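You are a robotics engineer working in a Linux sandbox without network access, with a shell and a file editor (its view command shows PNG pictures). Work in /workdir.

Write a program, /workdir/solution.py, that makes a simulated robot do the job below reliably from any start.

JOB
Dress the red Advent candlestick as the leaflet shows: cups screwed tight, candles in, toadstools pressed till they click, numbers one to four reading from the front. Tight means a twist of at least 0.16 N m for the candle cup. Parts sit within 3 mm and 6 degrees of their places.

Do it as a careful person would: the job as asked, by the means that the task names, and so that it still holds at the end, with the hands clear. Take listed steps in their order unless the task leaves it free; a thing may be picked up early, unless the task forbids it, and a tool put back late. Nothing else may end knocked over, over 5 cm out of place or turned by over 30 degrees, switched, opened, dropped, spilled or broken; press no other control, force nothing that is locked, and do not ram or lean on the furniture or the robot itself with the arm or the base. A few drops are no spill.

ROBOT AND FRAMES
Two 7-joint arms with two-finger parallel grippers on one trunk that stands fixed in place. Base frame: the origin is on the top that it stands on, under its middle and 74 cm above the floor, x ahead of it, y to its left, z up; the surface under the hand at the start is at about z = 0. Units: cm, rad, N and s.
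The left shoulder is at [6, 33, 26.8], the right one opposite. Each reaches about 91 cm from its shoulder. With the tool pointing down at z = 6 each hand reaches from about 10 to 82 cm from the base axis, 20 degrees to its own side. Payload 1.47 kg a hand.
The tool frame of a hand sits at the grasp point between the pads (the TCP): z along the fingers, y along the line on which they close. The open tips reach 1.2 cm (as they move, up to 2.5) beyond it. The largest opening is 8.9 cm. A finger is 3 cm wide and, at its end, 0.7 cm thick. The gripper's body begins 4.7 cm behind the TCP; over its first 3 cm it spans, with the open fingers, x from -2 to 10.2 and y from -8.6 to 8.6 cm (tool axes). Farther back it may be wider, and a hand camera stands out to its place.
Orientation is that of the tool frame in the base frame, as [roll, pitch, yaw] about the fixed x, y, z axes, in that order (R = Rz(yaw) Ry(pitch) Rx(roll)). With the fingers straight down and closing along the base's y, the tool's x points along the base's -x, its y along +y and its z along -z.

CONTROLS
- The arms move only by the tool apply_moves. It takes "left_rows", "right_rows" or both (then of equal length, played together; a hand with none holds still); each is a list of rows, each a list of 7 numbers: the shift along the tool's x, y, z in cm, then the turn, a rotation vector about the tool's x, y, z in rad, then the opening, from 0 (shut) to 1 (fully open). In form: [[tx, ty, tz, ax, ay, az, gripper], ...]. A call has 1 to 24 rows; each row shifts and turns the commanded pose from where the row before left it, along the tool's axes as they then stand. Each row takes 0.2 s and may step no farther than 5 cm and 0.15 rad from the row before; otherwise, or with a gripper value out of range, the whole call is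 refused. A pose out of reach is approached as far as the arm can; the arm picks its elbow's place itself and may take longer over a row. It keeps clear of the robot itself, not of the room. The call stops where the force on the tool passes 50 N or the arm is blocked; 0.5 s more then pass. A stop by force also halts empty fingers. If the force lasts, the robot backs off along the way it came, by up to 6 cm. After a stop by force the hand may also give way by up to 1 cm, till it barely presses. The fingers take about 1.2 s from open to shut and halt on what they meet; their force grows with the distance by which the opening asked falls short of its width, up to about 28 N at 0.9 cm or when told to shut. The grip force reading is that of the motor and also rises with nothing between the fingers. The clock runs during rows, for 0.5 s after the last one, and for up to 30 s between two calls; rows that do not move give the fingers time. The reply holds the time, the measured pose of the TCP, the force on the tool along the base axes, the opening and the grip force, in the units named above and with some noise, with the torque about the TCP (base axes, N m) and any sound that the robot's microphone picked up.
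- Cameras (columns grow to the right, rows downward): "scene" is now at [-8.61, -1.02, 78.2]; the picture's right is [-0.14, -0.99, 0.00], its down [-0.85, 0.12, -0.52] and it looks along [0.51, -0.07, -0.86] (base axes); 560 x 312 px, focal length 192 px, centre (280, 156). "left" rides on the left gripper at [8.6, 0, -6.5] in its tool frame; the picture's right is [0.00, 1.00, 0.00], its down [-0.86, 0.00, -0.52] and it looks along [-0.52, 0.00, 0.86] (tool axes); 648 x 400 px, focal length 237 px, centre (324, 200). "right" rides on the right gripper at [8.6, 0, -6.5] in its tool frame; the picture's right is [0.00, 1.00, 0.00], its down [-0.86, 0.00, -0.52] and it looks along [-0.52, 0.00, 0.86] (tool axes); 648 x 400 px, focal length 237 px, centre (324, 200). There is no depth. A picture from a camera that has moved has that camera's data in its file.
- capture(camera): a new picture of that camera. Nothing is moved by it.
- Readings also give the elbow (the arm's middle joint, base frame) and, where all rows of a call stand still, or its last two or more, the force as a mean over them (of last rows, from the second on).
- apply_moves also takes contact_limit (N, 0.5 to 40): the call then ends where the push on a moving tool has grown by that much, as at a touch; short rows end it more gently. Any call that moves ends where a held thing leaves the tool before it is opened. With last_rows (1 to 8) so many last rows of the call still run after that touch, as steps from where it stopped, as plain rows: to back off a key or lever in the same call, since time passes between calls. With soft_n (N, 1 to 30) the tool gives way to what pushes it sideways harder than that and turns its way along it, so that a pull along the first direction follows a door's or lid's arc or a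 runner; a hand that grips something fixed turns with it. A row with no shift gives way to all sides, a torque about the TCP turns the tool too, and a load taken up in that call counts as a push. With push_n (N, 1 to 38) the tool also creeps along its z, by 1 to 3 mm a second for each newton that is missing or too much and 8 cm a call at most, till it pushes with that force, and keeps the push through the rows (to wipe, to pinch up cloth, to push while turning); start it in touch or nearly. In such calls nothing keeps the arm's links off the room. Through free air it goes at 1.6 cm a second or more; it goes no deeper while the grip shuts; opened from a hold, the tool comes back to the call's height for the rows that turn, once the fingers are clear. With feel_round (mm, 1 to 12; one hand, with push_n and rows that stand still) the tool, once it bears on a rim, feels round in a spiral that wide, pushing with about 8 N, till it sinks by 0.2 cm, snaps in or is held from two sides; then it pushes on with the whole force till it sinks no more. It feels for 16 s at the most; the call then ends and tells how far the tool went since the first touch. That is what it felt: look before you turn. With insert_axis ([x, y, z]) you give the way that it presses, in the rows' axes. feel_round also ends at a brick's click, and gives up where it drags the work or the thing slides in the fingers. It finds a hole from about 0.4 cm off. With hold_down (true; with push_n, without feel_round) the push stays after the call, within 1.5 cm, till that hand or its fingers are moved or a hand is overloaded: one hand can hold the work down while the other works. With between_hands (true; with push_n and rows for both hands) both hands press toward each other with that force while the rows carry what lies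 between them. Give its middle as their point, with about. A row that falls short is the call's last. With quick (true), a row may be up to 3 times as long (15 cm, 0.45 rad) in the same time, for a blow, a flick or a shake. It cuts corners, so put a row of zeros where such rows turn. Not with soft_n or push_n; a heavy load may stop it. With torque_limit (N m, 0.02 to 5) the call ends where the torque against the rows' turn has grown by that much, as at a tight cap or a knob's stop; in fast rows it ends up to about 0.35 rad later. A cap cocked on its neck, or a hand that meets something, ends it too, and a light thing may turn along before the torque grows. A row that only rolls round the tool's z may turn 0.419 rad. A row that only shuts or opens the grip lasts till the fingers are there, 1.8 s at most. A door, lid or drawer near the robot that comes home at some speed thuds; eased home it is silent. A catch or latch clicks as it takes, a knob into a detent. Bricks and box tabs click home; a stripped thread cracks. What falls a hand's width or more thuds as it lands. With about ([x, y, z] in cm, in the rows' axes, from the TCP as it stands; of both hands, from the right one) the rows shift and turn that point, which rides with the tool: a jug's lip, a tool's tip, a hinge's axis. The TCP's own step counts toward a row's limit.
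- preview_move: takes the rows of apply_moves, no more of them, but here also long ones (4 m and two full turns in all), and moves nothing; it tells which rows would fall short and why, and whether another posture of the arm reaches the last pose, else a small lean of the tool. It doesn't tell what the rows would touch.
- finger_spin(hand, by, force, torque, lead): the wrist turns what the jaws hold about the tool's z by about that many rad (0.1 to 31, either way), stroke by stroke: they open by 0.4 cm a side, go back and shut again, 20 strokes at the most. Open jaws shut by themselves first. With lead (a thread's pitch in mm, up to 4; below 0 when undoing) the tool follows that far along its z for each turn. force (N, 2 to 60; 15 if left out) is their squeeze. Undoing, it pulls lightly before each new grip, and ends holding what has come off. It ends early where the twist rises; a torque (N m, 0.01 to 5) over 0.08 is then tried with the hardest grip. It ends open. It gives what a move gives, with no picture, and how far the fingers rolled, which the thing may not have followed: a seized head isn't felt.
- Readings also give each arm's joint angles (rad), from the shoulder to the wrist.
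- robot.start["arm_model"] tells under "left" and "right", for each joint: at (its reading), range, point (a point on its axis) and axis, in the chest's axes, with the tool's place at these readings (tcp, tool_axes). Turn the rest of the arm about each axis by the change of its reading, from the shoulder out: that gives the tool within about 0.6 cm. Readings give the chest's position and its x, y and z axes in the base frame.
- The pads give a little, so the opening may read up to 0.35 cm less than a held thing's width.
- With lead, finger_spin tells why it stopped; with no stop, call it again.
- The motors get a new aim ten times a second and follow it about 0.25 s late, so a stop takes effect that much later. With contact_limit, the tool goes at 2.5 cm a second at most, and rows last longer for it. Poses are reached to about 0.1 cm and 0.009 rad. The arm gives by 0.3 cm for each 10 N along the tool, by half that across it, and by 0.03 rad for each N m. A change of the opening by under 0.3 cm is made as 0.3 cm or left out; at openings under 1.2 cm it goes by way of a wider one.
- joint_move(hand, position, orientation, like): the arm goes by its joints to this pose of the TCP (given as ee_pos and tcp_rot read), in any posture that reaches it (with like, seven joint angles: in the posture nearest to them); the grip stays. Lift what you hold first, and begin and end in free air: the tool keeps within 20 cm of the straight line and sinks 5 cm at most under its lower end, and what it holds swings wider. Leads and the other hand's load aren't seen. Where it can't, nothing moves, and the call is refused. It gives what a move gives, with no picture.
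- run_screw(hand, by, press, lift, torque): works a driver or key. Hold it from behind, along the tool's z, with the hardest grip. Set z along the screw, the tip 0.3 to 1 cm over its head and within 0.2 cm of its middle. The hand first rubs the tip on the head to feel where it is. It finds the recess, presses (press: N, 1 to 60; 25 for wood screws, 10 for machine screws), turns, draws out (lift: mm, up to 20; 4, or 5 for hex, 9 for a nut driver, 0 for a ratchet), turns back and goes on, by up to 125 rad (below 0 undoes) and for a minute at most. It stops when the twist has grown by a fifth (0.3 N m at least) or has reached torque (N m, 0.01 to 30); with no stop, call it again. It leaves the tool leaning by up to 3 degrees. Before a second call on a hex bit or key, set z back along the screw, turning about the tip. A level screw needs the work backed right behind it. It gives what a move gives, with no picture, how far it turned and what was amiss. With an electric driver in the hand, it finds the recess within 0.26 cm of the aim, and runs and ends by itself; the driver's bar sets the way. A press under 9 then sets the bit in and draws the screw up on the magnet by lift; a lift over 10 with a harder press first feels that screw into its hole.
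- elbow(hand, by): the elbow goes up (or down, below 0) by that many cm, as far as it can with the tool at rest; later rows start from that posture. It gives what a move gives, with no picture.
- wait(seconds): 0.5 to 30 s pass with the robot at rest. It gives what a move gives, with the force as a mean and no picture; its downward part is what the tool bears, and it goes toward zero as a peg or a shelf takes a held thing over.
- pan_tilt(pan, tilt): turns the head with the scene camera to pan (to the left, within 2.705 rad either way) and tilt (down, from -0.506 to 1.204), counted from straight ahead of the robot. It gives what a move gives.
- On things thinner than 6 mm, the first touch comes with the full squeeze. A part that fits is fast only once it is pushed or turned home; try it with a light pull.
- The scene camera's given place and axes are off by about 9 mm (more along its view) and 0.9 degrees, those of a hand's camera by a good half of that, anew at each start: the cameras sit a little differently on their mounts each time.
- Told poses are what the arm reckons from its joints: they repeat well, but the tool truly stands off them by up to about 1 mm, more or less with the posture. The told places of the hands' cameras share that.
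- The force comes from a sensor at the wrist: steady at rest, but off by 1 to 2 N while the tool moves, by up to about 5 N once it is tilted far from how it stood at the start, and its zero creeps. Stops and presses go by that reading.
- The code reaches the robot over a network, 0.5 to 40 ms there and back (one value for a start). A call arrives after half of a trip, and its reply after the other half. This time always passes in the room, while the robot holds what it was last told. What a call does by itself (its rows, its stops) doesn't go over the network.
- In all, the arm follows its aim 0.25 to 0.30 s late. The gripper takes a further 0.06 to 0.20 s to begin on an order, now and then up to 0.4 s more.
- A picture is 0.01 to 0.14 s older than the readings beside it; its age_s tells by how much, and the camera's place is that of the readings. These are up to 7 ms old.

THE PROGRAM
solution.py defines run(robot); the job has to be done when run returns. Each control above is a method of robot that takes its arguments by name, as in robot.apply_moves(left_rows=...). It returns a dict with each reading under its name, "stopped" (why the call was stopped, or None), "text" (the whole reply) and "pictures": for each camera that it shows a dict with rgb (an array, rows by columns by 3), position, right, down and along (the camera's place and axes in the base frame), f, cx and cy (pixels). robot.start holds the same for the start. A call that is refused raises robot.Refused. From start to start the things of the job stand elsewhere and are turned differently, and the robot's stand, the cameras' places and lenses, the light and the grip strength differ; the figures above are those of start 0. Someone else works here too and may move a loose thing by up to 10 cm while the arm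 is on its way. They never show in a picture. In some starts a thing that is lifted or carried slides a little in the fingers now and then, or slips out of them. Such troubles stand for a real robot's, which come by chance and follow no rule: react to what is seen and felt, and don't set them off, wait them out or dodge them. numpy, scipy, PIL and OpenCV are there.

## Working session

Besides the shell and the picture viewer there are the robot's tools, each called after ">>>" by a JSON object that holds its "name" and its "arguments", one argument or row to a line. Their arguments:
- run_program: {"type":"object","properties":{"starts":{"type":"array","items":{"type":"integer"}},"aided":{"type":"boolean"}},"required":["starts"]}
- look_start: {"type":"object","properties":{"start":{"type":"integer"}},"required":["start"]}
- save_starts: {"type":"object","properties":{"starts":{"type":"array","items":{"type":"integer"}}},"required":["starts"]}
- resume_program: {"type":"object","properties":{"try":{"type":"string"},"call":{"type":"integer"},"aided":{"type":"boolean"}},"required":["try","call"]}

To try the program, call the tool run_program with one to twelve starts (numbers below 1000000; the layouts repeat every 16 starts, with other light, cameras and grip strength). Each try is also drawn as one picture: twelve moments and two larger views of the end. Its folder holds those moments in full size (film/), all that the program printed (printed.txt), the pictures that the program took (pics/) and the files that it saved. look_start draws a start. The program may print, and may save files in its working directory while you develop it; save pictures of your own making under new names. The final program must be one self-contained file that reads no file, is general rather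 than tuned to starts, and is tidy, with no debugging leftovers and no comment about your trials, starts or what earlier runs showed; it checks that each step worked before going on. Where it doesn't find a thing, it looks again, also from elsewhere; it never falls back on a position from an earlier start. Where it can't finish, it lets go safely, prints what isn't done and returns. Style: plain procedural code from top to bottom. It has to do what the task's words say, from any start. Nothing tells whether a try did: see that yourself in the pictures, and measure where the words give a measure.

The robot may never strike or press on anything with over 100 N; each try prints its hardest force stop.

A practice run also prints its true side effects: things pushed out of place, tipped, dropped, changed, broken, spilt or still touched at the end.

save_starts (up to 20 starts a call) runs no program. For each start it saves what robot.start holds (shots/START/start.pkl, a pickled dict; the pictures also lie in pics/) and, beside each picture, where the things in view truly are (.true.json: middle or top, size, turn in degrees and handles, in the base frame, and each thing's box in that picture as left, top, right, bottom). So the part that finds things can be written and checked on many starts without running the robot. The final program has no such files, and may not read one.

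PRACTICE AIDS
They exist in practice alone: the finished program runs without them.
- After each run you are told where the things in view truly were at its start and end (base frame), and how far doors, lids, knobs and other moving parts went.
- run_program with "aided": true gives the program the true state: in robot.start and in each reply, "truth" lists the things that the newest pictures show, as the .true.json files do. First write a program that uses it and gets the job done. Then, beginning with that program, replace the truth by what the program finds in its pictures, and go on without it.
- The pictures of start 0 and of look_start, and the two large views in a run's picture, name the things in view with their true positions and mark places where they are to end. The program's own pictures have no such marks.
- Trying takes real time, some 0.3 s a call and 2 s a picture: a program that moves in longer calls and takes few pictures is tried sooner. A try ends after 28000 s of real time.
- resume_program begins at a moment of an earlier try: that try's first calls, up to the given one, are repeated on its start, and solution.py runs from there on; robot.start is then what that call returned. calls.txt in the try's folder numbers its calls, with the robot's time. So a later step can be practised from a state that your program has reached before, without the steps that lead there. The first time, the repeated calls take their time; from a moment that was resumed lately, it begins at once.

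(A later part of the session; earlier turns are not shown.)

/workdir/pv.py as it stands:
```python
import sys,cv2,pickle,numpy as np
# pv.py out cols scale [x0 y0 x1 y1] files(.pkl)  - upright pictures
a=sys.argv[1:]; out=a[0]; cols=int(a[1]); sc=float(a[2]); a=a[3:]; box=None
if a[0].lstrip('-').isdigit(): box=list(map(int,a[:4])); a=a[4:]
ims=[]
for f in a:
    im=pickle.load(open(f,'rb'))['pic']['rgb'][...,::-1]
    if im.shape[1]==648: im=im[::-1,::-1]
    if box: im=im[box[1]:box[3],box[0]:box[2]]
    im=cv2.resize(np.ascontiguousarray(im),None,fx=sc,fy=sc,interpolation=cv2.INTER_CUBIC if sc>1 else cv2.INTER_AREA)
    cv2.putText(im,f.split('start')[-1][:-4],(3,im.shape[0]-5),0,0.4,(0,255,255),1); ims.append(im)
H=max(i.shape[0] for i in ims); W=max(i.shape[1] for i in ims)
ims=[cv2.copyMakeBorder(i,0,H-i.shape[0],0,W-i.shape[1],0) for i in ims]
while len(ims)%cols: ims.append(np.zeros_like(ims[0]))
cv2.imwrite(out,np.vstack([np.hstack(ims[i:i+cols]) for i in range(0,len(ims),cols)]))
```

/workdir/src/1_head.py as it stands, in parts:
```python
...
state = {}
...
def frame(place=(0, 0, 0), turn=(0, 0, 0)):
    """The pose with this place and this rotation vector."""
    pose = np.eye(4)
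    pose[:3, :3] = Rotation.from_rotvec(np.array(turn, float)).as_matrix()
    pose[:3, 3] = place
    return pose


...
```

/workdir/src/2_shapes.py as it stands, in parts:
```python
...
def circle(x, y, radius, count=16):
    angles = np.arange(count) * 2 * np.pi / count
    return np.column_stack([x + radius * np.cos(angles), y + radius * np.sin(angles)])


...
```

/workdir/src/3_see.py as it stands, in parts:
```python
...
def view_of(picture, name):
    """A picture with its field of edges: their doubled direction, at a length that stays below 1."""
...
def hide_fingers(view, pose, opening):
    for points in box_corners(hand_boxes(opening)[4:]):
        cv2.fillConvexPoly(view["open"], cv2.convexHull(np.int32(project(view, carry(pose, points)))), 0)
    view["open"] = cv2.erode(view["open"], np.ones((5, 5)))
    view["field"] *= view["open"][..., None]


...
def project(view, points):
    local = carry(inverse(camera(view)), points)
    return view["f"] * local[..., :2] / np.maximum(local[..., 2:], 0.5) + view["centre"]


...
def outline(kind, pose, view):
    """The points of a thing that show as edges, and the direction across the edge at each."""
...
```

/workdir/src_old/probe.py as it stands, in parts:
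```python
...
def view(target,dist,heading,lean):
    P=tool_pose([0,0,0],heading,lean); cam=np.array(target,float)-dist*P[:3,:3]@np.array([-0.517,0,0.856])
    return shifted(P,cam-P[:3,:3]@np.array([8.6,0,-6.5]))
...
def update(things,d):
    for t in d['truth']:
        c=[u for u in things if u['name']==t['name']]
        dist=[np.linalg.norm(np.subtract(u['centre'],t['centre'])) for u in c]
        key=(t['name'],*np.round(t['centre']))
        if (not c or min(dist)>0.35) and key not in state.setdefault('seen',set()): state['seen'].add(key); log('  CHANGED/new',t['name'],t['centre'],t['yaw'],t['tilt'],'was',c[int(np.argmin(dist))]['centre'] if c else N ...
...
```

>>> {"name": "run_program", "arguments": {
  "starts": [16,17,20,24,25,27,29,31],
  "aided": true
}}

```text
start 16: the program ran to its end; ended at 94 s after 93 calls; force stops 0; side effects: none; picture: runs/010_start16/film.png
truly, at the start (base frame, cm): candle trough middle [33.5, -8.0, 3.1], turned 135.0 degrees; advent candle middle [40.0, 18.5, 6.9], turned -90.0 degrees; advent candle middle [40.0, 27.0, 6.9], turned -90.0 degrees; advent candle middle [47.5, 18.5, 6.9], turned -90.0 degrees; advent candle middle [47.5, 27.0, 6.9], turned -90.0 degrees; number one sign middle [32.0, -41.0, 4.2], turned -90.0 degrees; number two sign middle [24.5, -32.5, 4.2], turned -90.0 degrees; number three sign middle [24.5, -41.0, 4.2], turned -90.0 degrees; number four sign middle [32.0, -32.5, 4.2], turned -90.0 degrees; candle cup middle [22.6, 19.2, 2.8], turned -105.0 degrees; candle cup middle [24.5, 27.0, 2.8], turned -90.0 degrees; candle cup middle [31.7, 20.3, 2.8], turned -16.0 degrees; candle cup middle [32.0, 27.0, 2.8], turned -90.0 degrees; wooden toadstool middle [40.5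, -29.5, 3.6], turned -90.0 degrees; wooden toadstool middle [40.5, -36.5, 3.6], turned -90.0 degrees; wooden toadstool middle [37.0, -45.9, 2.4], turned -142.0 degrees
truly, at the end (base frame, cm): candle trough middle [33.5, -8.0, 3.1], turned 135.0 degrees; advent candle middle [40.0, 18.5, 6.9], turned -90.0 degrees; advent candle middle [40.0, 27.0, 6.9], turned -90.0 degrees; advent candle middle [47.5, 18.5, 6.9], turned -90.0 degrees; advent candle middle [47.5, 27.0, 6.9], turned -90.0 degrees; number one sign middle [32.0, -41.0, 4.2], turned -90.0 degrees; number two sign middle [24.5, -32.5, 4.2], turned -90.0 degrees; number three sign middle [24.5, -41.0, 4.2], turned -90.0 degrees; number four sign middle [32.0, -32.5, 4.2], turned -90.0 degrees; candle cup middle [22.6, 19.2, 2.8], turned -105.0 degrees; candle cup middle [24.5, 27.0, 2.8], turned -90.0 degrees; candle cup middle [31.7, 20.3, 2.8], turned -16.0 degrees; candle cup middle [32.0, 27.0, 2.8], turned -90.0 degrees; wooden toadstool middle [40.5, -29.5, 3.6], turned -90.0 degrees; wooden toadstool middle [40.5, -36.5, 3.6], turned -90.0 degrees; wooden toadstool middle [37.0, -45.9, 2.4], turned -142.0 degrees

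start 17: the program ran to its end; ended at 106 s after 101 calls; force stops 0; side effects: none; picture: runs/010_start17/film.png
truly, at the start (base frame, cm): candle trough middle [33.6, 8.9, 3.1], turned 123.0 degrees; advent candle middle [39.6, 29.9, 6.9], turned -90.0 degrees; advent candle middle [39.5, 38.4, 6.9], turned -90.0 degrees; advent candle middle [47.1, 29.9, 6.9], turned -90.0 degrees; advent candle middle [47.0, 38.4, 6.9], turned -90.0 degrees; number one sign middle [32.0, -29.7, 4.2], turned -90.0 degrees; number two sign middle [24.4, -21.2, 4.2], turned -90.0 degrees; number three sign middle [24.5, -29.7, 4.2], turned -90.0 degrees; number four sign middle [31.9, -21.2, 4.2], turned -90.0 degrees; candle cup middle [24.1, 29.8, 2.8], turned -90.0 degrees; candle cup middle [24.6, 36.5, 2.8], turned -117.0 degrees; candle cup middle [31.6, 29.8, 2.8], turned -90.0 degrees; candle cup middle [31.5, 38.3, 2.8], turned -90.0 degrees; wooden toadstool middle [40.4, -18.1, 3.6], turned -90.0 degrees; wooden toadstool middle [41.1, -23.3, 2.4], turned 148.0 degrees; wooden toadstool middle [40.5, -32.1, 3.6], turned -90.0 degrees
truly, at the end (base frame, cm): candle trough middle [33.6, 8.9, 3.1], turned 123.0 degrees; advent candle middle [39.6, 29.9, 6.9], turned -90.0 degrees; advent candle middle [39.5, 38.4, 6.9], turned -90.0 degrees; advent candle middle [47.1, 29.9, 6.9], turned -90.0 degrees; advent candle middle [47.0, 38.4, 6.9], turned -90.0 degrees; number one sign middle [32.0, -29.7, 4.2], turned -90.0 degrees; number two sign middle [24.4, -21.2, 4.2], turned -90.0 degrees; number three sign middle [24.5, -29.7, 4.2], turned -90.0 degrees; number four sign middle [31.9, -21.2, 4.2], turned -90.0 degrees; candle cup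 middle [24.1, 29.8, 2.8], turned -90.0 degrees; candle cup middle [24.6, 36.5, 2.8], turned -117.0 degrees; candle cup middle [31.6, 29.8, 2.8], turned -90.0 degrees; candle cup middle [31.5, 38.3, 2.8], turned -90.0 degrees; wooden toadstool middle [40.4, -18.1, 3.6], turned -90.0 degrees; wooden toadstool middle [41.1, -23.3, 2.4], turned 148.0 degrees; wooden toadstool middle [40.5, -32.1, 3.6], turned -90.0 degrees

start 20: the program ran to its end; ended at 96 s after 93 calls; force stops 0; side effects: none; picture: runs/010_start20/film.png
truly, at the start (base frame, cm): candle trough middle [28.9, -0.3, 2.9], turned -176.0 degrees; advent candle middle [38.7, 27.2, 6.9], turned -90.0 degrees; advent candle middle [38.7, 35.7, 6.9], turned -90.0 degrees; advent candle middle [46.2, 27.2, 6.9], turned -90.0 degrees; advent candle middle [46.2, 35.7, 6.9], turned -90.0 degrees; number one sign middle [30.6, -32.3, 4.2], turned -90.0 degrees; number two sign middle [23.2, -23.7, 4.2], turned -90.0 degrees; number three sign middle [23.1, -32.2, 4.2], turned -90.0 degrees; number four sign middle [30.7, -23.8, 4.2], turned -90.0 degrees; candle cup middle [24.7, 28.9, 2.8], turned 6.0 degrees; candle cup middle [23.2, 35.8, 2.8], turned -90.0 degrees; candle cup middle [30.7, 27.2, 2.8], turned -90.0 degrees; candle cup middle [30.7, 35.7, 2.8], turned -90.0 degrees; wooden toadstool middle [36.3, -20.2, 2.4], turned -99.0 degrees; wooden toadstool middle [39.1, -27.8, 3.6], turned -90.0 degrees; wooden toadstool middle [39.1, -34.8, 3.6], turned -90.0 degrees
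truly, at the end (base frame, cm): candle trough middle [28.9, -0.3, 2.9], turned -176.0 degrees; advent candle middle [38.7, 27.2, 6.9], turned -90.0 degrees; advent candle middle [38.7, 35.7, 6.9], turned -90.0 degrees; advent candle middle [46.2, 27.2, 6.9], turned -90.0 degrees; advent candle middle [46.2, 35.7, 6.9], turned -90.0 degrees; number one sign middle [30.6, -32.3, 4.2], turned -90.0 degrees; number two sign middle [23.2, -23.7, 4.2], turned -90.0 degrees; number three sign middle [23.1, -32.2, 4.2], turned -90.0 degrees; number four sign middle [30.7, -23.8, 4.2], turned -90.0 degrees; candle cup middle [24.7, 28.9, 2.8], turned 6.0 degrees; candle cup middle [23.2, 35.8, 2.8], turned -90.0 degrees; candle cup middle [30.7, 27.2, 2.8], turned -90.0 degrees; candle cup middle [30.7, 35.7, 2.8], turned -90.0 degrees; wooden toadstool middle [36.3, -20.2, 2.4], turned -99.0 degrees; wooden toadstool middle [39.1, -27.8, 3.6], turned -90.0 degrees; wooden toadstool middle [39.1, -34.8, 3.6], turned -90.0 degrees

start 24: the program crashed; ended at 23 s after 16 calls; force stops 0; side effects: none; picture: runs/010_start24/film.png
truly, at the start (base frame, cm): candle trough middle [25.2, -1.8, 3.1], turned -102.0 degrees; advent candle middle [39.3, 24.2, 6.9], turned -91.0 degrees; advent candle middle [39.4, 32.7, 6.9], turned -91.0 degrees; advent candle middle [46.8, 24.1, 6.9], turned -91.0 degrees; advent candle middle [46.9, 32.6, 6.9], turned -91.0 degrees; number one sign middle [30.6, -35.2, 4.2], turned -91.0 degrees; number two sign middle [23.2, -26.6, 4.2], turned -91.0 degrees; number three sign middle [23.1, -35.1, 4.2], turned -91.0 degrees; number four sign middle [30.7, -26.7, 4.2], turned -91.0 degrees; candle cup middle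 [23.8, 24.4, 2.8], turned -91.0 degrees; candle cup middle [23.9, 32.9, 2.8], turned -91.0 degrees; candle cup middle [31.3, 24.3, 2.8], turned -91.0 degrees; candle cup middle [32.6, 33.0, 2.8], turned 80.0 degrees; wooden toadstool middle [39.2, -23.8, 3.6], turned -91.0 degrees; wooden toadstool middle [40.7, -29.2, 2.4], turned -26.0 degrees; wooden toadstool middle [40.3, -35.8, 2.1], turned 96.0 degrees
truly, at the end (base frame, cm): candle trough middle [25.2, -1.8, 3.1], turned -102.0 degrees; advent candle middle [39.3, 24.2, 6.9], turned -91.0 degrees; advent candle middle [39.4, 32.7, 6.9], turned -91.0 degrees; advent candle middle [46.8, 24.1, 6.9], turned -91.0 degrees; advent candle middle [46.9, 32.6, 6.9], turned -91.0 degrees; number one sign middle [30.6, -35.2, 4.2], turned -91.0 degrees; number two sign middle [23.2, -26.6, 4.2], turned -91.0 degrees; number three sign middle [23.1, -35.1, 4.2], turned -91.0 degrees; number four sign middle [30.7, -26.7, 4.2], turned -91.0 degrees; candle cup middle [23.8, 24.4, 2.8], turned -91.0 degrees; candle cup middle [23.9, 32.9, 2.8], turned -91.0 degrees; candle cup middle [31.3, 24.3, 2.8], turned -91.0 degrees; candle cup middle [32.6, 33.0, 2.8], turned 80.0 degrees; wooden toadstool middle [39.2, -23.8, 3.6], turned -91.0 degrees; wooden toadstool middle [40.7, -29.2, 2.4], turned -26.0 degrees; wooden toadstool middle [40.3, -35.8, 2.1], turned 96.0 degrees
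Traceback (most recent call last):
  File "solution.py", line 747, in run
    find_trough_and_board(); log(state['trough'][:3,3],state['board'][:3,3],[t for t in state['truth'] if 'trough' in t['name']])
    ~~~~~~~~~~~~~~~~~~~~~^^
  File "solution.py", line 711, in find_trough_and_board
    rough, view = find_trough_from_above()
                  ~~~~~~~~~~~~~~~~~~~~~~^^
  File "solution.py", line 704, in find_trough_from_above
    raise RuntimeError("the trough is not to be seen")
RuntimeError: the trough is not to be seen

start 25: the program ran to its end; ended at 95 s after 93 calls; force stops 0; side effects: none; picture: runs/010_start25/film.png
truly, at the start (base frame, cm): candle trough middle [26.8, 6.2, 2.9], turned 152.0 degrees; advent candle middle [39.3, 30.8, 6.9], turned -89.0 degrees; advent candle middle [39.1, 39.3, 6.9], turned -89.0 degrees; advent candle middle [46.8, 31.0, 6.9], turned -89.0 degrees; advent candle middle [46.6, 39.5, 6.9], turned -89.0 degrees; number one sign middle [32.6, -28.8, 4.2], turned -89.0 degrees; number two sign middle [24.9, -20.5, 4.2], turned -89.0 degrees; number three sign middle [25.1, -29.0, 4.2], turned -89.0 degrees; number four sign middle [32.4, -20.3, 4.2], turned -89.0 degrees; candle cup middle [23.3, 29.1, 2.8], turned 149.0 degrees; candle cup middle [22.4, 37.5, 2.8], turned 3.0 degrees; candle cup middle [31.3, 30.7, 2.8], turned -89.0 degrees; candle cup middle [32.2, 37.3, 2.8], turned 77.0 degrees; wooden toadstool middle [40.8, -17.1, 3.6], turned -89.0 degrees; wooden toadstool middle [41.0, -24.1, 3.6], turned -89.0 degrees; wooden toadstool middle [38.4, -30.8, 2.4], turned -93.0 degrees
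truly, at the end (base frame, cm): candle trough middle [26.8, 6.2, 2.9], turned 152.0 degrees; advent candle middle [39.3, 30.8, 6.9], turned -89.0 degrees; advent candle middle [39.1, 39.3, 6.9], turned -89.0 degrees; advent candle middle [46.8, 31.0, 6.9], turned -89.0 degrees; advent candle middle [46.6, 39.5, 6.9], turned -89.0 degrees; number one sign middle [32.6, -28.8, 4.2], turned -89.0 degrees; number two sign middle [24.9, -20.5, 4.2], turned -89.0 degrees; number three sign middle [25.1, -29.0, 4.2], turned -89.0 degrees; number four sign middle [32.4, -20.3, 4.2], turned -89.0 degrees; candle cup middle [23.3, 29.1, 2.8], turned 149.0 degrees; candle cup middle [22.4, 37.5, 2.8], turned 3.0 degrees; candle cup middle [31.3, 30.7, 2.8], turned -89.0 degrees; candle cup middle [32.2, 37.3, 2.8], turned 77.0 degrees; wooden toadstool middle [40.8, -17.1, 3.6], turned -89.0 degrees; wooden toadstool middle [41.0, -24.1, 3.6], turned -89.0 degrees; wooden toadstool middle [38.4, -30.8, 2.4], turned -93.0 degrees

start 27: the program ran to its end; ended at 92 s after 93 calls; force stops 0; side effects: none; picture: runs/010_start27/film.png
truly, at the start (base frame, cm): candle trough middle [26.0, -3.9, 2.9], turned 163.0 degrees; advent candle middle [40.0, 28.5, 6.9], turned -90.0 degrees; advent candle middle [40.0, 37.0, 6.9], turned -90.0 degrees; advent candle middle [47.5, 28.5, 6.9], turned -90.0 degrees; advent candle middle [47.5, 37.0, 6.9], turned -90.0 degrees; number one sign middle [32.0, -31.0, 4.2], turned -90.0 degrees; number two sign middle [24.5, -22.5, 4.2], turned -90.0 degrees; number three sign middle [24.5, -31.0, 4.2], turned -90.0 degrees; number four sign middle [32.0, -22.5, 4.2], turned -90.0 degrees; candle cup middle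 [24.5, 28.5, 2.8], turned -90.0 degrees; candle cup middle [25.7, 35.4, 2.8], turned 148.0 degrees; candle cup middle [33.6, 28.4, 2.8], turned -130.0 degrees; candle cup middle [33.8, 35.9, 2.8], turned 100.0 degrees; wooden toadstool middle [40.5, -19.5, 3.6], turned -90.0 degrees; wooden toadstool middle [38.5, -22.1, 2.4], turned 114.0 degrees; wooden toadstool middle [40.5, -33.5, 3.6], turned -90.0 degrees
truly, at the end (base frame, cm): candle trough middle [26.0, -3.9, 2.9], turned 163.0 degrees; advent candle middle [40.0, 28.5, 6.9], turned -90.0 degrees; advent candle middle [40.0, 37.0, 6.9], turned -90.0 degrees; advent candle middle [47.5, 28.5, 6.9], turned -90.0 degrees; advent candle middle [47.5, 37.0, 6.9], turned -90.0 degrees; number one sign middle [32.0, -31.0, 4.2], turned -90.0 degrees; number two sign middle [24.5, -22.5, 4.2], turned -90.0 degrees; number three sign middle [24.5, -31.0, 4.2], turned -90.0 degrees; number four sign middle [32.0, -22.5, 4.2], turned -90.0 degrees; candle cup middle [24.5, 28.5, 2.8], turned -90.0 degrees; candle cup middle [25.7, 35.4, 2.8], turned 148.0 degrees; candle cup middle [33.6, 28.4, 2.8], turned -130.0 degrees; candle cup middle [33.8, 35.9, 2.8], turned 100.0 degrees; wooden toadstool middle [40.5, -19.5, 3.6], turned -90.0 degrees; wooden toadstool middle [38.5, -22.1, 2.4], turned 114.0 degrees; wooden toadstool middle [40.5, -33.5, 3.6], turned -90.0 degrees

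start 29: the program crashed; ended at 88 s after 64 calls; force stops 0; side effects: none; picture: runs/010_start29/film.png
truly, at the start (base frame, cm): candle trough middle [26.3, 12.4, 3.1], turned 60.0 degrees; advent candle middle [38.5, 35.1, 6.9], turned -88.0 degrees; advent candle middle [38.3, 43.6, 6.9], turned -88.0 degrees; advent candle middle [46.0, 35.4, 6.9], turned -88.0 degrees; advent candle middle [45.8, 43.9, 6.9], turned -88.0 degrees; number one sign middle [32.4, -24.6, 4.2], turned -88.0 degrees; number two sign middle [24.7, -16.3, 4.2], turned -88.0 degrees; number three sign middle [24.9, -24.8, 4.2], turned -88.0 degrees; number four sign middle [32.1, -16.1, 4.2], turned -88.0 degrees; candle cup middle [23.1, 34.6, 2.8], turned -88.0 degrees; candle cup middle [30.5, 34.9, 2.8], turned -88.0 degrees; wooden toadstool middle [40.5, -12.8, 3.6], turned -88.0 degrees; wooden toadstool middle [40.8, -19.8, 3.6], turned -88.0 degrees; wooden toadstool middle [42.5, -23.9, 2.4], turned 36.0 degrees; candlestick leaflet middle [66.4, 2.6, 13.3], turned -89.0 degrees; black craft board middle [36.3, 9.5, 1.6], turned -88.0 degrees
truly, at the end (base frame, cm): candle trough middle [26.3, 12.4, 3.1], turned 60.0 degrees; advent candle middle [38.5, 35.1, 6.9], turned -88.0 degrees; advent candle middle [38.3, 43.6, 6.9], turned -88.0 degrees; advent candle middle [46.0, 35.4, 6.9], turned -88.0 degrees; advent candle middle [45.8, 43.9, 6.9], turned -88.0 degrees; number one sign middle [32.4, -24.6, 4.2], turned -88.0 degrees; number two sign middle [24.7, -16.3, 4.2], turned -88.0 degrees; number three sign middle [24.9, -24.8, 4.2], turned -88.0 degrees; number four sign middle [32.1, -16.1, 4.2], turned -88.0 degrees; candle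 cup middle [23.1, 34.6, 2.8], turned -88.0 degrees; candle cup middle [22.8, 43.1, 2.8], turned -88.0 degrees; candle cup middle [30.5, 34.9, 2.8], turned -88.0 degrees; candle cup middle [30.3, 43.4, 2.8], turned -88.0 degrees; wooden toadstool middle [40.5, -12.8, 3.6], turned -88.0 degrees; wooden toadstool middle [40.8, -19.8, 3.6], turned -88.0 degrees; wooden toadstool middle [42.5, -23.9, 2.4], turned 36.0 degrees
Traceback (most recent call last):
  File "solution.py", line 747, in run
    find_trough_and_board(); log(state['trough'][:3,3],state['board'][:3,3],[t for t in state['truth'] if 'trough' in t['name']])
    ~~~~~~~~~~~~~~~~~~~~~^^
  File "solution.py", line 721, in find_trough_and_board
    raise RuntimeError(f"the {hand} camera does not make out the trough")
RuntimeError: the left camera does not make out the trough

start 31: the program ran to its end; ended at 98 s after 94 calls; force stops 0; side effects: none; picture: runs/010_start31/film.png
truly, at the start (base frame, cm): candle trough middle [15.3, 1.8, 2.6], turned 105.0 degrees; advent candle middle [39.2, 28.7, 6.9], turned -89.0 degrees; advent candle middle [39.0, 37.2, 6.9], turned -89.0 degrees; advent candle middle [46.7, 28.8, 6.9], turned -89.0 degrees; advent candle middle [46.5, 37.3, 6.9], turned -89.0 degrees; number one sign middle [32.5, -31.0, 4.2], turned -89.0 degrees; number two sign middle [24.8, -22.6, 4.2], turned -89.0 degrees; number three sign middle [25.0, -31.1, 4.2], turned -89.0 degrees; number four sign middle [32.3, -22.5, 4.2], turned -89.0 degrees; candle cup middle [23.7, 28.4, 2.8], turned -89.0 degrees; candle cup middle [31.2, 28.5, 2.8], turned -89.0 degrees; candle cup middle [31.0, 37.0, 2.8], turned -89.0 degrees; wooden toadstool middle [40.7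, -19.3, 3.6], turned -89.0 degrees; wooden toadstool middle [40.9, -26.3, 3.6], turned -89.0 degrees; wooden toadstool middle [41.0, -33.3, 3.6], turned -89.0 degrees; black craft board middle [36.8, 3.1, 1.6], turned -89.0 degrees
truly, at the end (base frame, cm): candle trough middle [15.3, 1.8, 2.6], turned 105.0 degrees; advent candle middle [39.2, 28.7, 6.9], turned -89.0 degrees; advent candle middle [39.0, 37.2, 6.9], turned -89.0 degrees; advent candle middle [46.7, 28.8, 6.9], turned -89.0 degrees; advent candle middle [46.5, 37.3, 6.9], turned -89.0 degrees; number one sign middle [32.5, -31.0, 4.2], turned -89.0 degrees; number two sign middle [24.8, -22.6, 4.2], turned -89.0 degrees; number three sign middle [25.0, -31.1, 4.2], turned -89.0 degrees; number four sign middle [32.3, -22.5, 4.2], turned -89.0 degrees; candle cup middle [23.7, 28.4, 2.8], turned -89.0 degrees; candle cup middle [24.8, 38.8, 2.8], turned -29.0 degrees; candle cup middle [31.2, 28.5, 2.8], turned -89.0 degrees; candle cup middle [31.0, 37.0, 2.8], turned -89.0 degrees; wooden toadstool middle [40.7, -19.3, 3.6], turned -89.0 degrees; wooden toadstool middle [40.9, -26.3, 3.6], turned -89.0 degrees; wooden toadstool middle [41.0, -33.3, 3.6], turned -89.0 degrees
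```

```bash
cd /workdir && cat > off.py <<'EOF'
import glob,pickle,time,sys,os
for f in sorted(glob.glob('/workdir/src/[1-9]_*.py')): exec(open(f).read())
np.set_printoptions(precision=2,suppress=True,linewidth=200)
def load(f,use_state=False):
    d=pickle.load(open(f,'rb'))
    if use_state: state.update(d['state'])
    v=view_of(d['pic'],d['hand'])
    if d['hand']!='scene': hide_fingers(v,d['tool'],d['opening'])
    v.update(truth=d['truth'],tool=d['tool'],opening=d['opening'],file=f); return v
def loads(run,pat,use_state=True): return [load(f,use_state) for f in sorted(glob.glob(f'/workdir/runs/{run}/*{pat}*.pkl'))]
def reset(): state['mount']={k:np.eye(4) for k in ('left','right','scene')}
def kind_of(t): return {'candle cup':'cup','advent candle':'candle','wooden toadstool':'toadstool'}.get(t['name'],t['name'].replace(' sign',''))
def true_pose(t): return frame(t['centre'],[0,0,np.radians(t['yaw'])])@frame([0,0,-t['size'][2]/2])
def draw(view,items,sc=2,box=None,gamma=0.7):
    im=(255*(view['rgb']/255)**gamma).astype(np.uint8)[...,::-1].copy(); im[view['open']<.5]//=2; im[view['open']<.5]+=np.uint8([60,0,0])
    im=cv2.resize(im,None,fx=sc,fy=sc,interpolation=cv2.INTER_CUBIC)
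    for it in items:
        p,_=outline(it[0],it[1],view)
        for q in project(view,p): cv2.circle(im,tuple(np.int32(np.round(((q+.5)*sc-.5)))),0 if sc<4 else 1,(255,255,0),-1)
    if box is not None:
        c=project(view,box[0]); im=cv2.getRectSubPix(im,(box[1]*sc,box[1]*sc),tuple(map(float,c*sc)))
    return np.ascontiguousarray(im[::-1,::-1]) if view['camera']!='scene' else im
def mont(out,ims,cols):
    H=max(i.shape[0] for i in ims); W=max(i.shape[1] for i in ims)
    ims=[cv2.copyMakeBorder(i,0,H-i.shape[0],0,W-i.shape[1],0) for i in ims]
    while len(ims)%cols: ims.append(np.zeros_like(ims[0]))
    cv2.imwrite(out,np.vstack([np.hstack(ims[i:i+cols]) for i in range(0,len(ims),cols)]))
reset()
EOF
for s in 16 17 20 25 27 29 31; do echo == $s; cut -c1-230 runs/010_start$s/log.txt | grep -v "^\[[0-9]*\] \[-\?[0-9]\.[0-9]*, " | head -22; done; ls runs/010_start29; python pv.py v/a.png 3 0.9 runs/010_start24/001* runs/010_start29/00[1-5]*
```

```text
== 16
[7]    #2 joint_ l {} [27.   49.98 30.96] F [ 0.   0.5 -0.4] op 8.88 q7 -0.246 el [-11.  54.  39.] 
[14]    #4 joint_ r {} [ 26.98 -49.96  30.99] F [ 0.1 -0.3  0.1] op 8.88 q7 -0.244 el [-11. -54.  39.] 
[55] [33.47 -8.01  4.12] [36.97 -8.01  0.94] [{'name': 'candle trough', 'centre': [33.5, -8.0, 3.1], 'size': [34.0, 10.0, 4.3], 'yaw': 135.0, 'tilt': 0, 'foot_top_z': [0.9, 5.2]}]
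[93] [22.6, 19.2, 2.8] [1, 1, 1, 1, 1]
[93] [24.5, 27.0, 2.8] [1, 1, 1, 1, 1]
[93] [31.7, 20.3, 2.8] [1, 1, 1, 1, 1]
[93] [32.0, 27.0, 2.8] [1, 1, 1, 1, 1]
== 17
[9]    #3 joint_ l {} [26.99 50.05 31.01] F [-0.3  0.4 -0.1] op 8.87 q7 -0.243 el [-11.  54.  39.] 
[16]    #5 joint_ r {} [ 27.01 -50.01  30.96] F [ 0.  -0.1  0.1] op 8.87 q7 -0.246 el [-11. -54.  39.] 
[47]    preview right hand would fall short: row 8, 9, 10 (row 8: joint 1 at its end (1 is at the shoulder); short by 0.6 cm and 0.035 rad; another posture of the arm reaches the last pose)
[47]    preview right hand would fall short: row 6, 7 (row 6: joint 1 at its end (1 is at the shoulder); short by 1.3 cm and 0.07 rad; another posture of the arm reaches the last pose)
[47]    preview right hand would fall short: row 10, 11, 12 (row 10: joint 1 at its end (1 is at the shoulder); short by 1.1 cm and 0.105 rad; another posture of the arm reaches the last pose)
[47]    preview right hand would fall short: row 5 (row 5: joint 1 at its end (1 is at the shoulder); short by 3.2 cm and 0.122 rad; another posture of the arm reaches the last pose)
[47]    preview right hand would fall short: row 12, 13, 14 (row 12: joint 1 at its end (1 is at the shoulder); short by 1.1 cm and 0.122 rad; another posture of the arm reaches the last pose)
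[52]    #36 joint_ r {} [ 26.96 -50.04  31.03] F [ 0.1  0.1 -0.1] op 8.87 q7 -0.25 el [-12. -54.  39.] 
[67] [33.64  8.91  4.11] [36.44  4.01  0.94] [{'name': 'candle trough', 'centre': [33.6, 8.9, 3.1], 'size': [34.0, 10.0, 4.3], 'yaw': 123.0, 'tilt': 0, 'foot_top_z': [0.9, 5.2]}]
[105] [24.1, 29.8, 2.8] [1, 1, 1, 1, 1]
[105] [24.6, 36.5, 2.8] [1, 1, 1, 1, 1]
[105] [31.6, 29.8, 2.8] [1, 1, 1, 1, 1]
[105] [31.5, 38.3, 2.8] [1, 1, 1, 1, 1]
== 20
[7]    #2 joint_ l {} [27.   50.05 30.97] F [-0.2 -0.1 -0.2] op 8.88 q7 -0.246 el [-11.  54.  39.] 
[13]    #4 joint_ r {} [ 27.02 -50.02  30.97] F [-0.2  0.3 -0.1] op 8.88 q7 -0.243 el [-11. -54.  39.] 
[58] [28.83 -0.4   4.19] [35.83  2.4   0.94] [{'name': 'candle trough', 'centre': [28.9, -0.3, 2.9], 'size': [34.0, 10.0, 4.3], 'yaw': -176.0, 'tilt': 0, 'foot_top_z': [0.6, 5.2]}]
[96] [24.7, 28.9, 2.8] [1, 1, 1, 1, 1]
[96] [23.2, 35.8, 2.8] [1, 1, 1, 1, 1]
[96] [30.7, 27.2, 2.8] [1, 1, 1, 1, 1]
[96] [30.7, 35.7, 2.8] [1, 1, 1, 1, 1]
== 25
[7]    #2 joint_ l {} [27.   50.   30.96] F [-0.1  0.1  0.1] op 8.89 q7 -0.243 el [-11.  54.  39.] 
[14]    #4 joint_ r {} [ 26.98 -49.98  31.01] F [0.  0.  0.1] op 8.89 q7 -0.241 el [-11. -54.  39.] 
[56] [26.69  6.22  4.19] [36.49  4.82  0.94] [{'name': 'candle trough', 'centre': [26.8, 6.2, 2.9], 'size': [34.0, 10.0, 4.3], 'yaw': 152.0, 'tilt': 1, 'foot_top_z': [0.6, 5.3]}]
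[94] [23.3, 29.1, 2.8] [1, 1, 1, 1, 1]
[94]    preview left hand would fall short: row 13 (row 13: the arm would meet the robot's body; short by 0.4 cm and 0.0 rad; another posture of the arm reaches the last pose)
[94]    preview left hand would fall short: row 17 (row 17: the arm would meet the robot's body; short by 0.4 cm and 0.0 rad; another posture of the arm reaches the last pose)
[94] [22.4, 37.5, 2.8] [1, 1, 1, 0, 0]
[94] [31.3, 30.7, 2.8] [1, 1, 1, 1, 1]
[94] [32.2, 37.3, 2.8] [1, 1, 1, 1, 1]
== 27
[7]    #2 joint_ l {} [27.01 50.04 31.01] F [ 0.2 -0.6  0.1] op 8.87 q7 -0.241 el [-11.  54.  39.] 
[14]    #4 joint_ r {} [ 27.03 -50.03  30.94] F [0.  0.1 0.2] op 8.87 q7 -0.243 el [-11. -54.  39.] 
[54] [25.98 -3.88  4.17] [37.18  3.82  0.94] [{'name': 'candle trough', 'centre': [26.0, -3.9, 2.9], 'size': [34.0, 10.0, 4.3], 'yaw': 163.0, 'tilt': 1, 'foot_top_z': [0.6, 5.3]}]
[92] [24.5, 28.5, 2.8] [1, 1, 1, 1, 1]
[92] [25.7, 35.4, 2.8] [1, 1, 1, 1, 1]
[92] [33.6, 28.4, 2.8] [1, 1, 1, 1, 1]
[92] [33.8, 35.9, 2.8] [1, 1, 1, 1, 1]
== 29
[9]    #3 joint_ l {} [27.03 50.06 30.97] F [-0.4 -0.3 -0.3] op 8.87 q7 -0.246 el [-11.  54.  39.] 
[16]    #5 joint_ r {} [ 26.99 -50.02  30.95] F [-0.1  0.3  0.2] op 8.87 q7 -0.246 el [-11. -54.  39.] 
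== 31
[9]    #3 joint_ l {} [27.   50.04 30.95] F [ 0.1 -0.2  0.3] op 8.87 q7 -0.244 el [-11.  54.  39.] 
[16]    #5 joint_ r {} [ 27.02 -49.99  30.98] F [-0.3  0.   0.1] op 8.87 q7 -0.243 el [-11. -54.  39.] 
[59] [15.21  1.76  3.87] [36.91  3.86  0.94] [{'name': 'candle trough', 'centre': [15.3, 1.8, 2.6], 'size': [34.0, 10.0, 4.3], 'yaw': 105.0, 'tilt': 3, 'foot_top_z': [-0.1, 5.3]}]
[97] [23.7, 28.4, 2.8] [1, 1, 1, 1, 1]
[97] [24.8, 38.8, 2.8] [1, 1, 1, 1, 1]
[97] [31.2, 28.5, 2.8] [1, 1, 1, 1, 1]
[97] [31.0, 37.0, 2.8] [1, 1, 1, 1, 1]
001_find_trough_from_above_scene.pkl
002_find_trough_and_board_left.pkl
003_find_trough_and_board_left.pkl
004_find_trough_and_board_left.pkl
005_find_trough_and_board_left.pkl
006_find_trough_from_above_scene.pkl
007_find_trough_and_board_left.pkl
008_find_trough_and_board_left.pkl
009_find_trough_and_board_left.pkl
010_find_trough_and_board_left.pkl
011_find_trough_from_above_scene.pkl
012_find_trough_and_board_left.pkl
013_find_trough_and_board_left.pkl
014_find_trough_and_board_left.pkl
015_find_trough_and_board_left.pkl
calls.txt
film
film.png
log.txt
pics
printed.txt
solution.py
```

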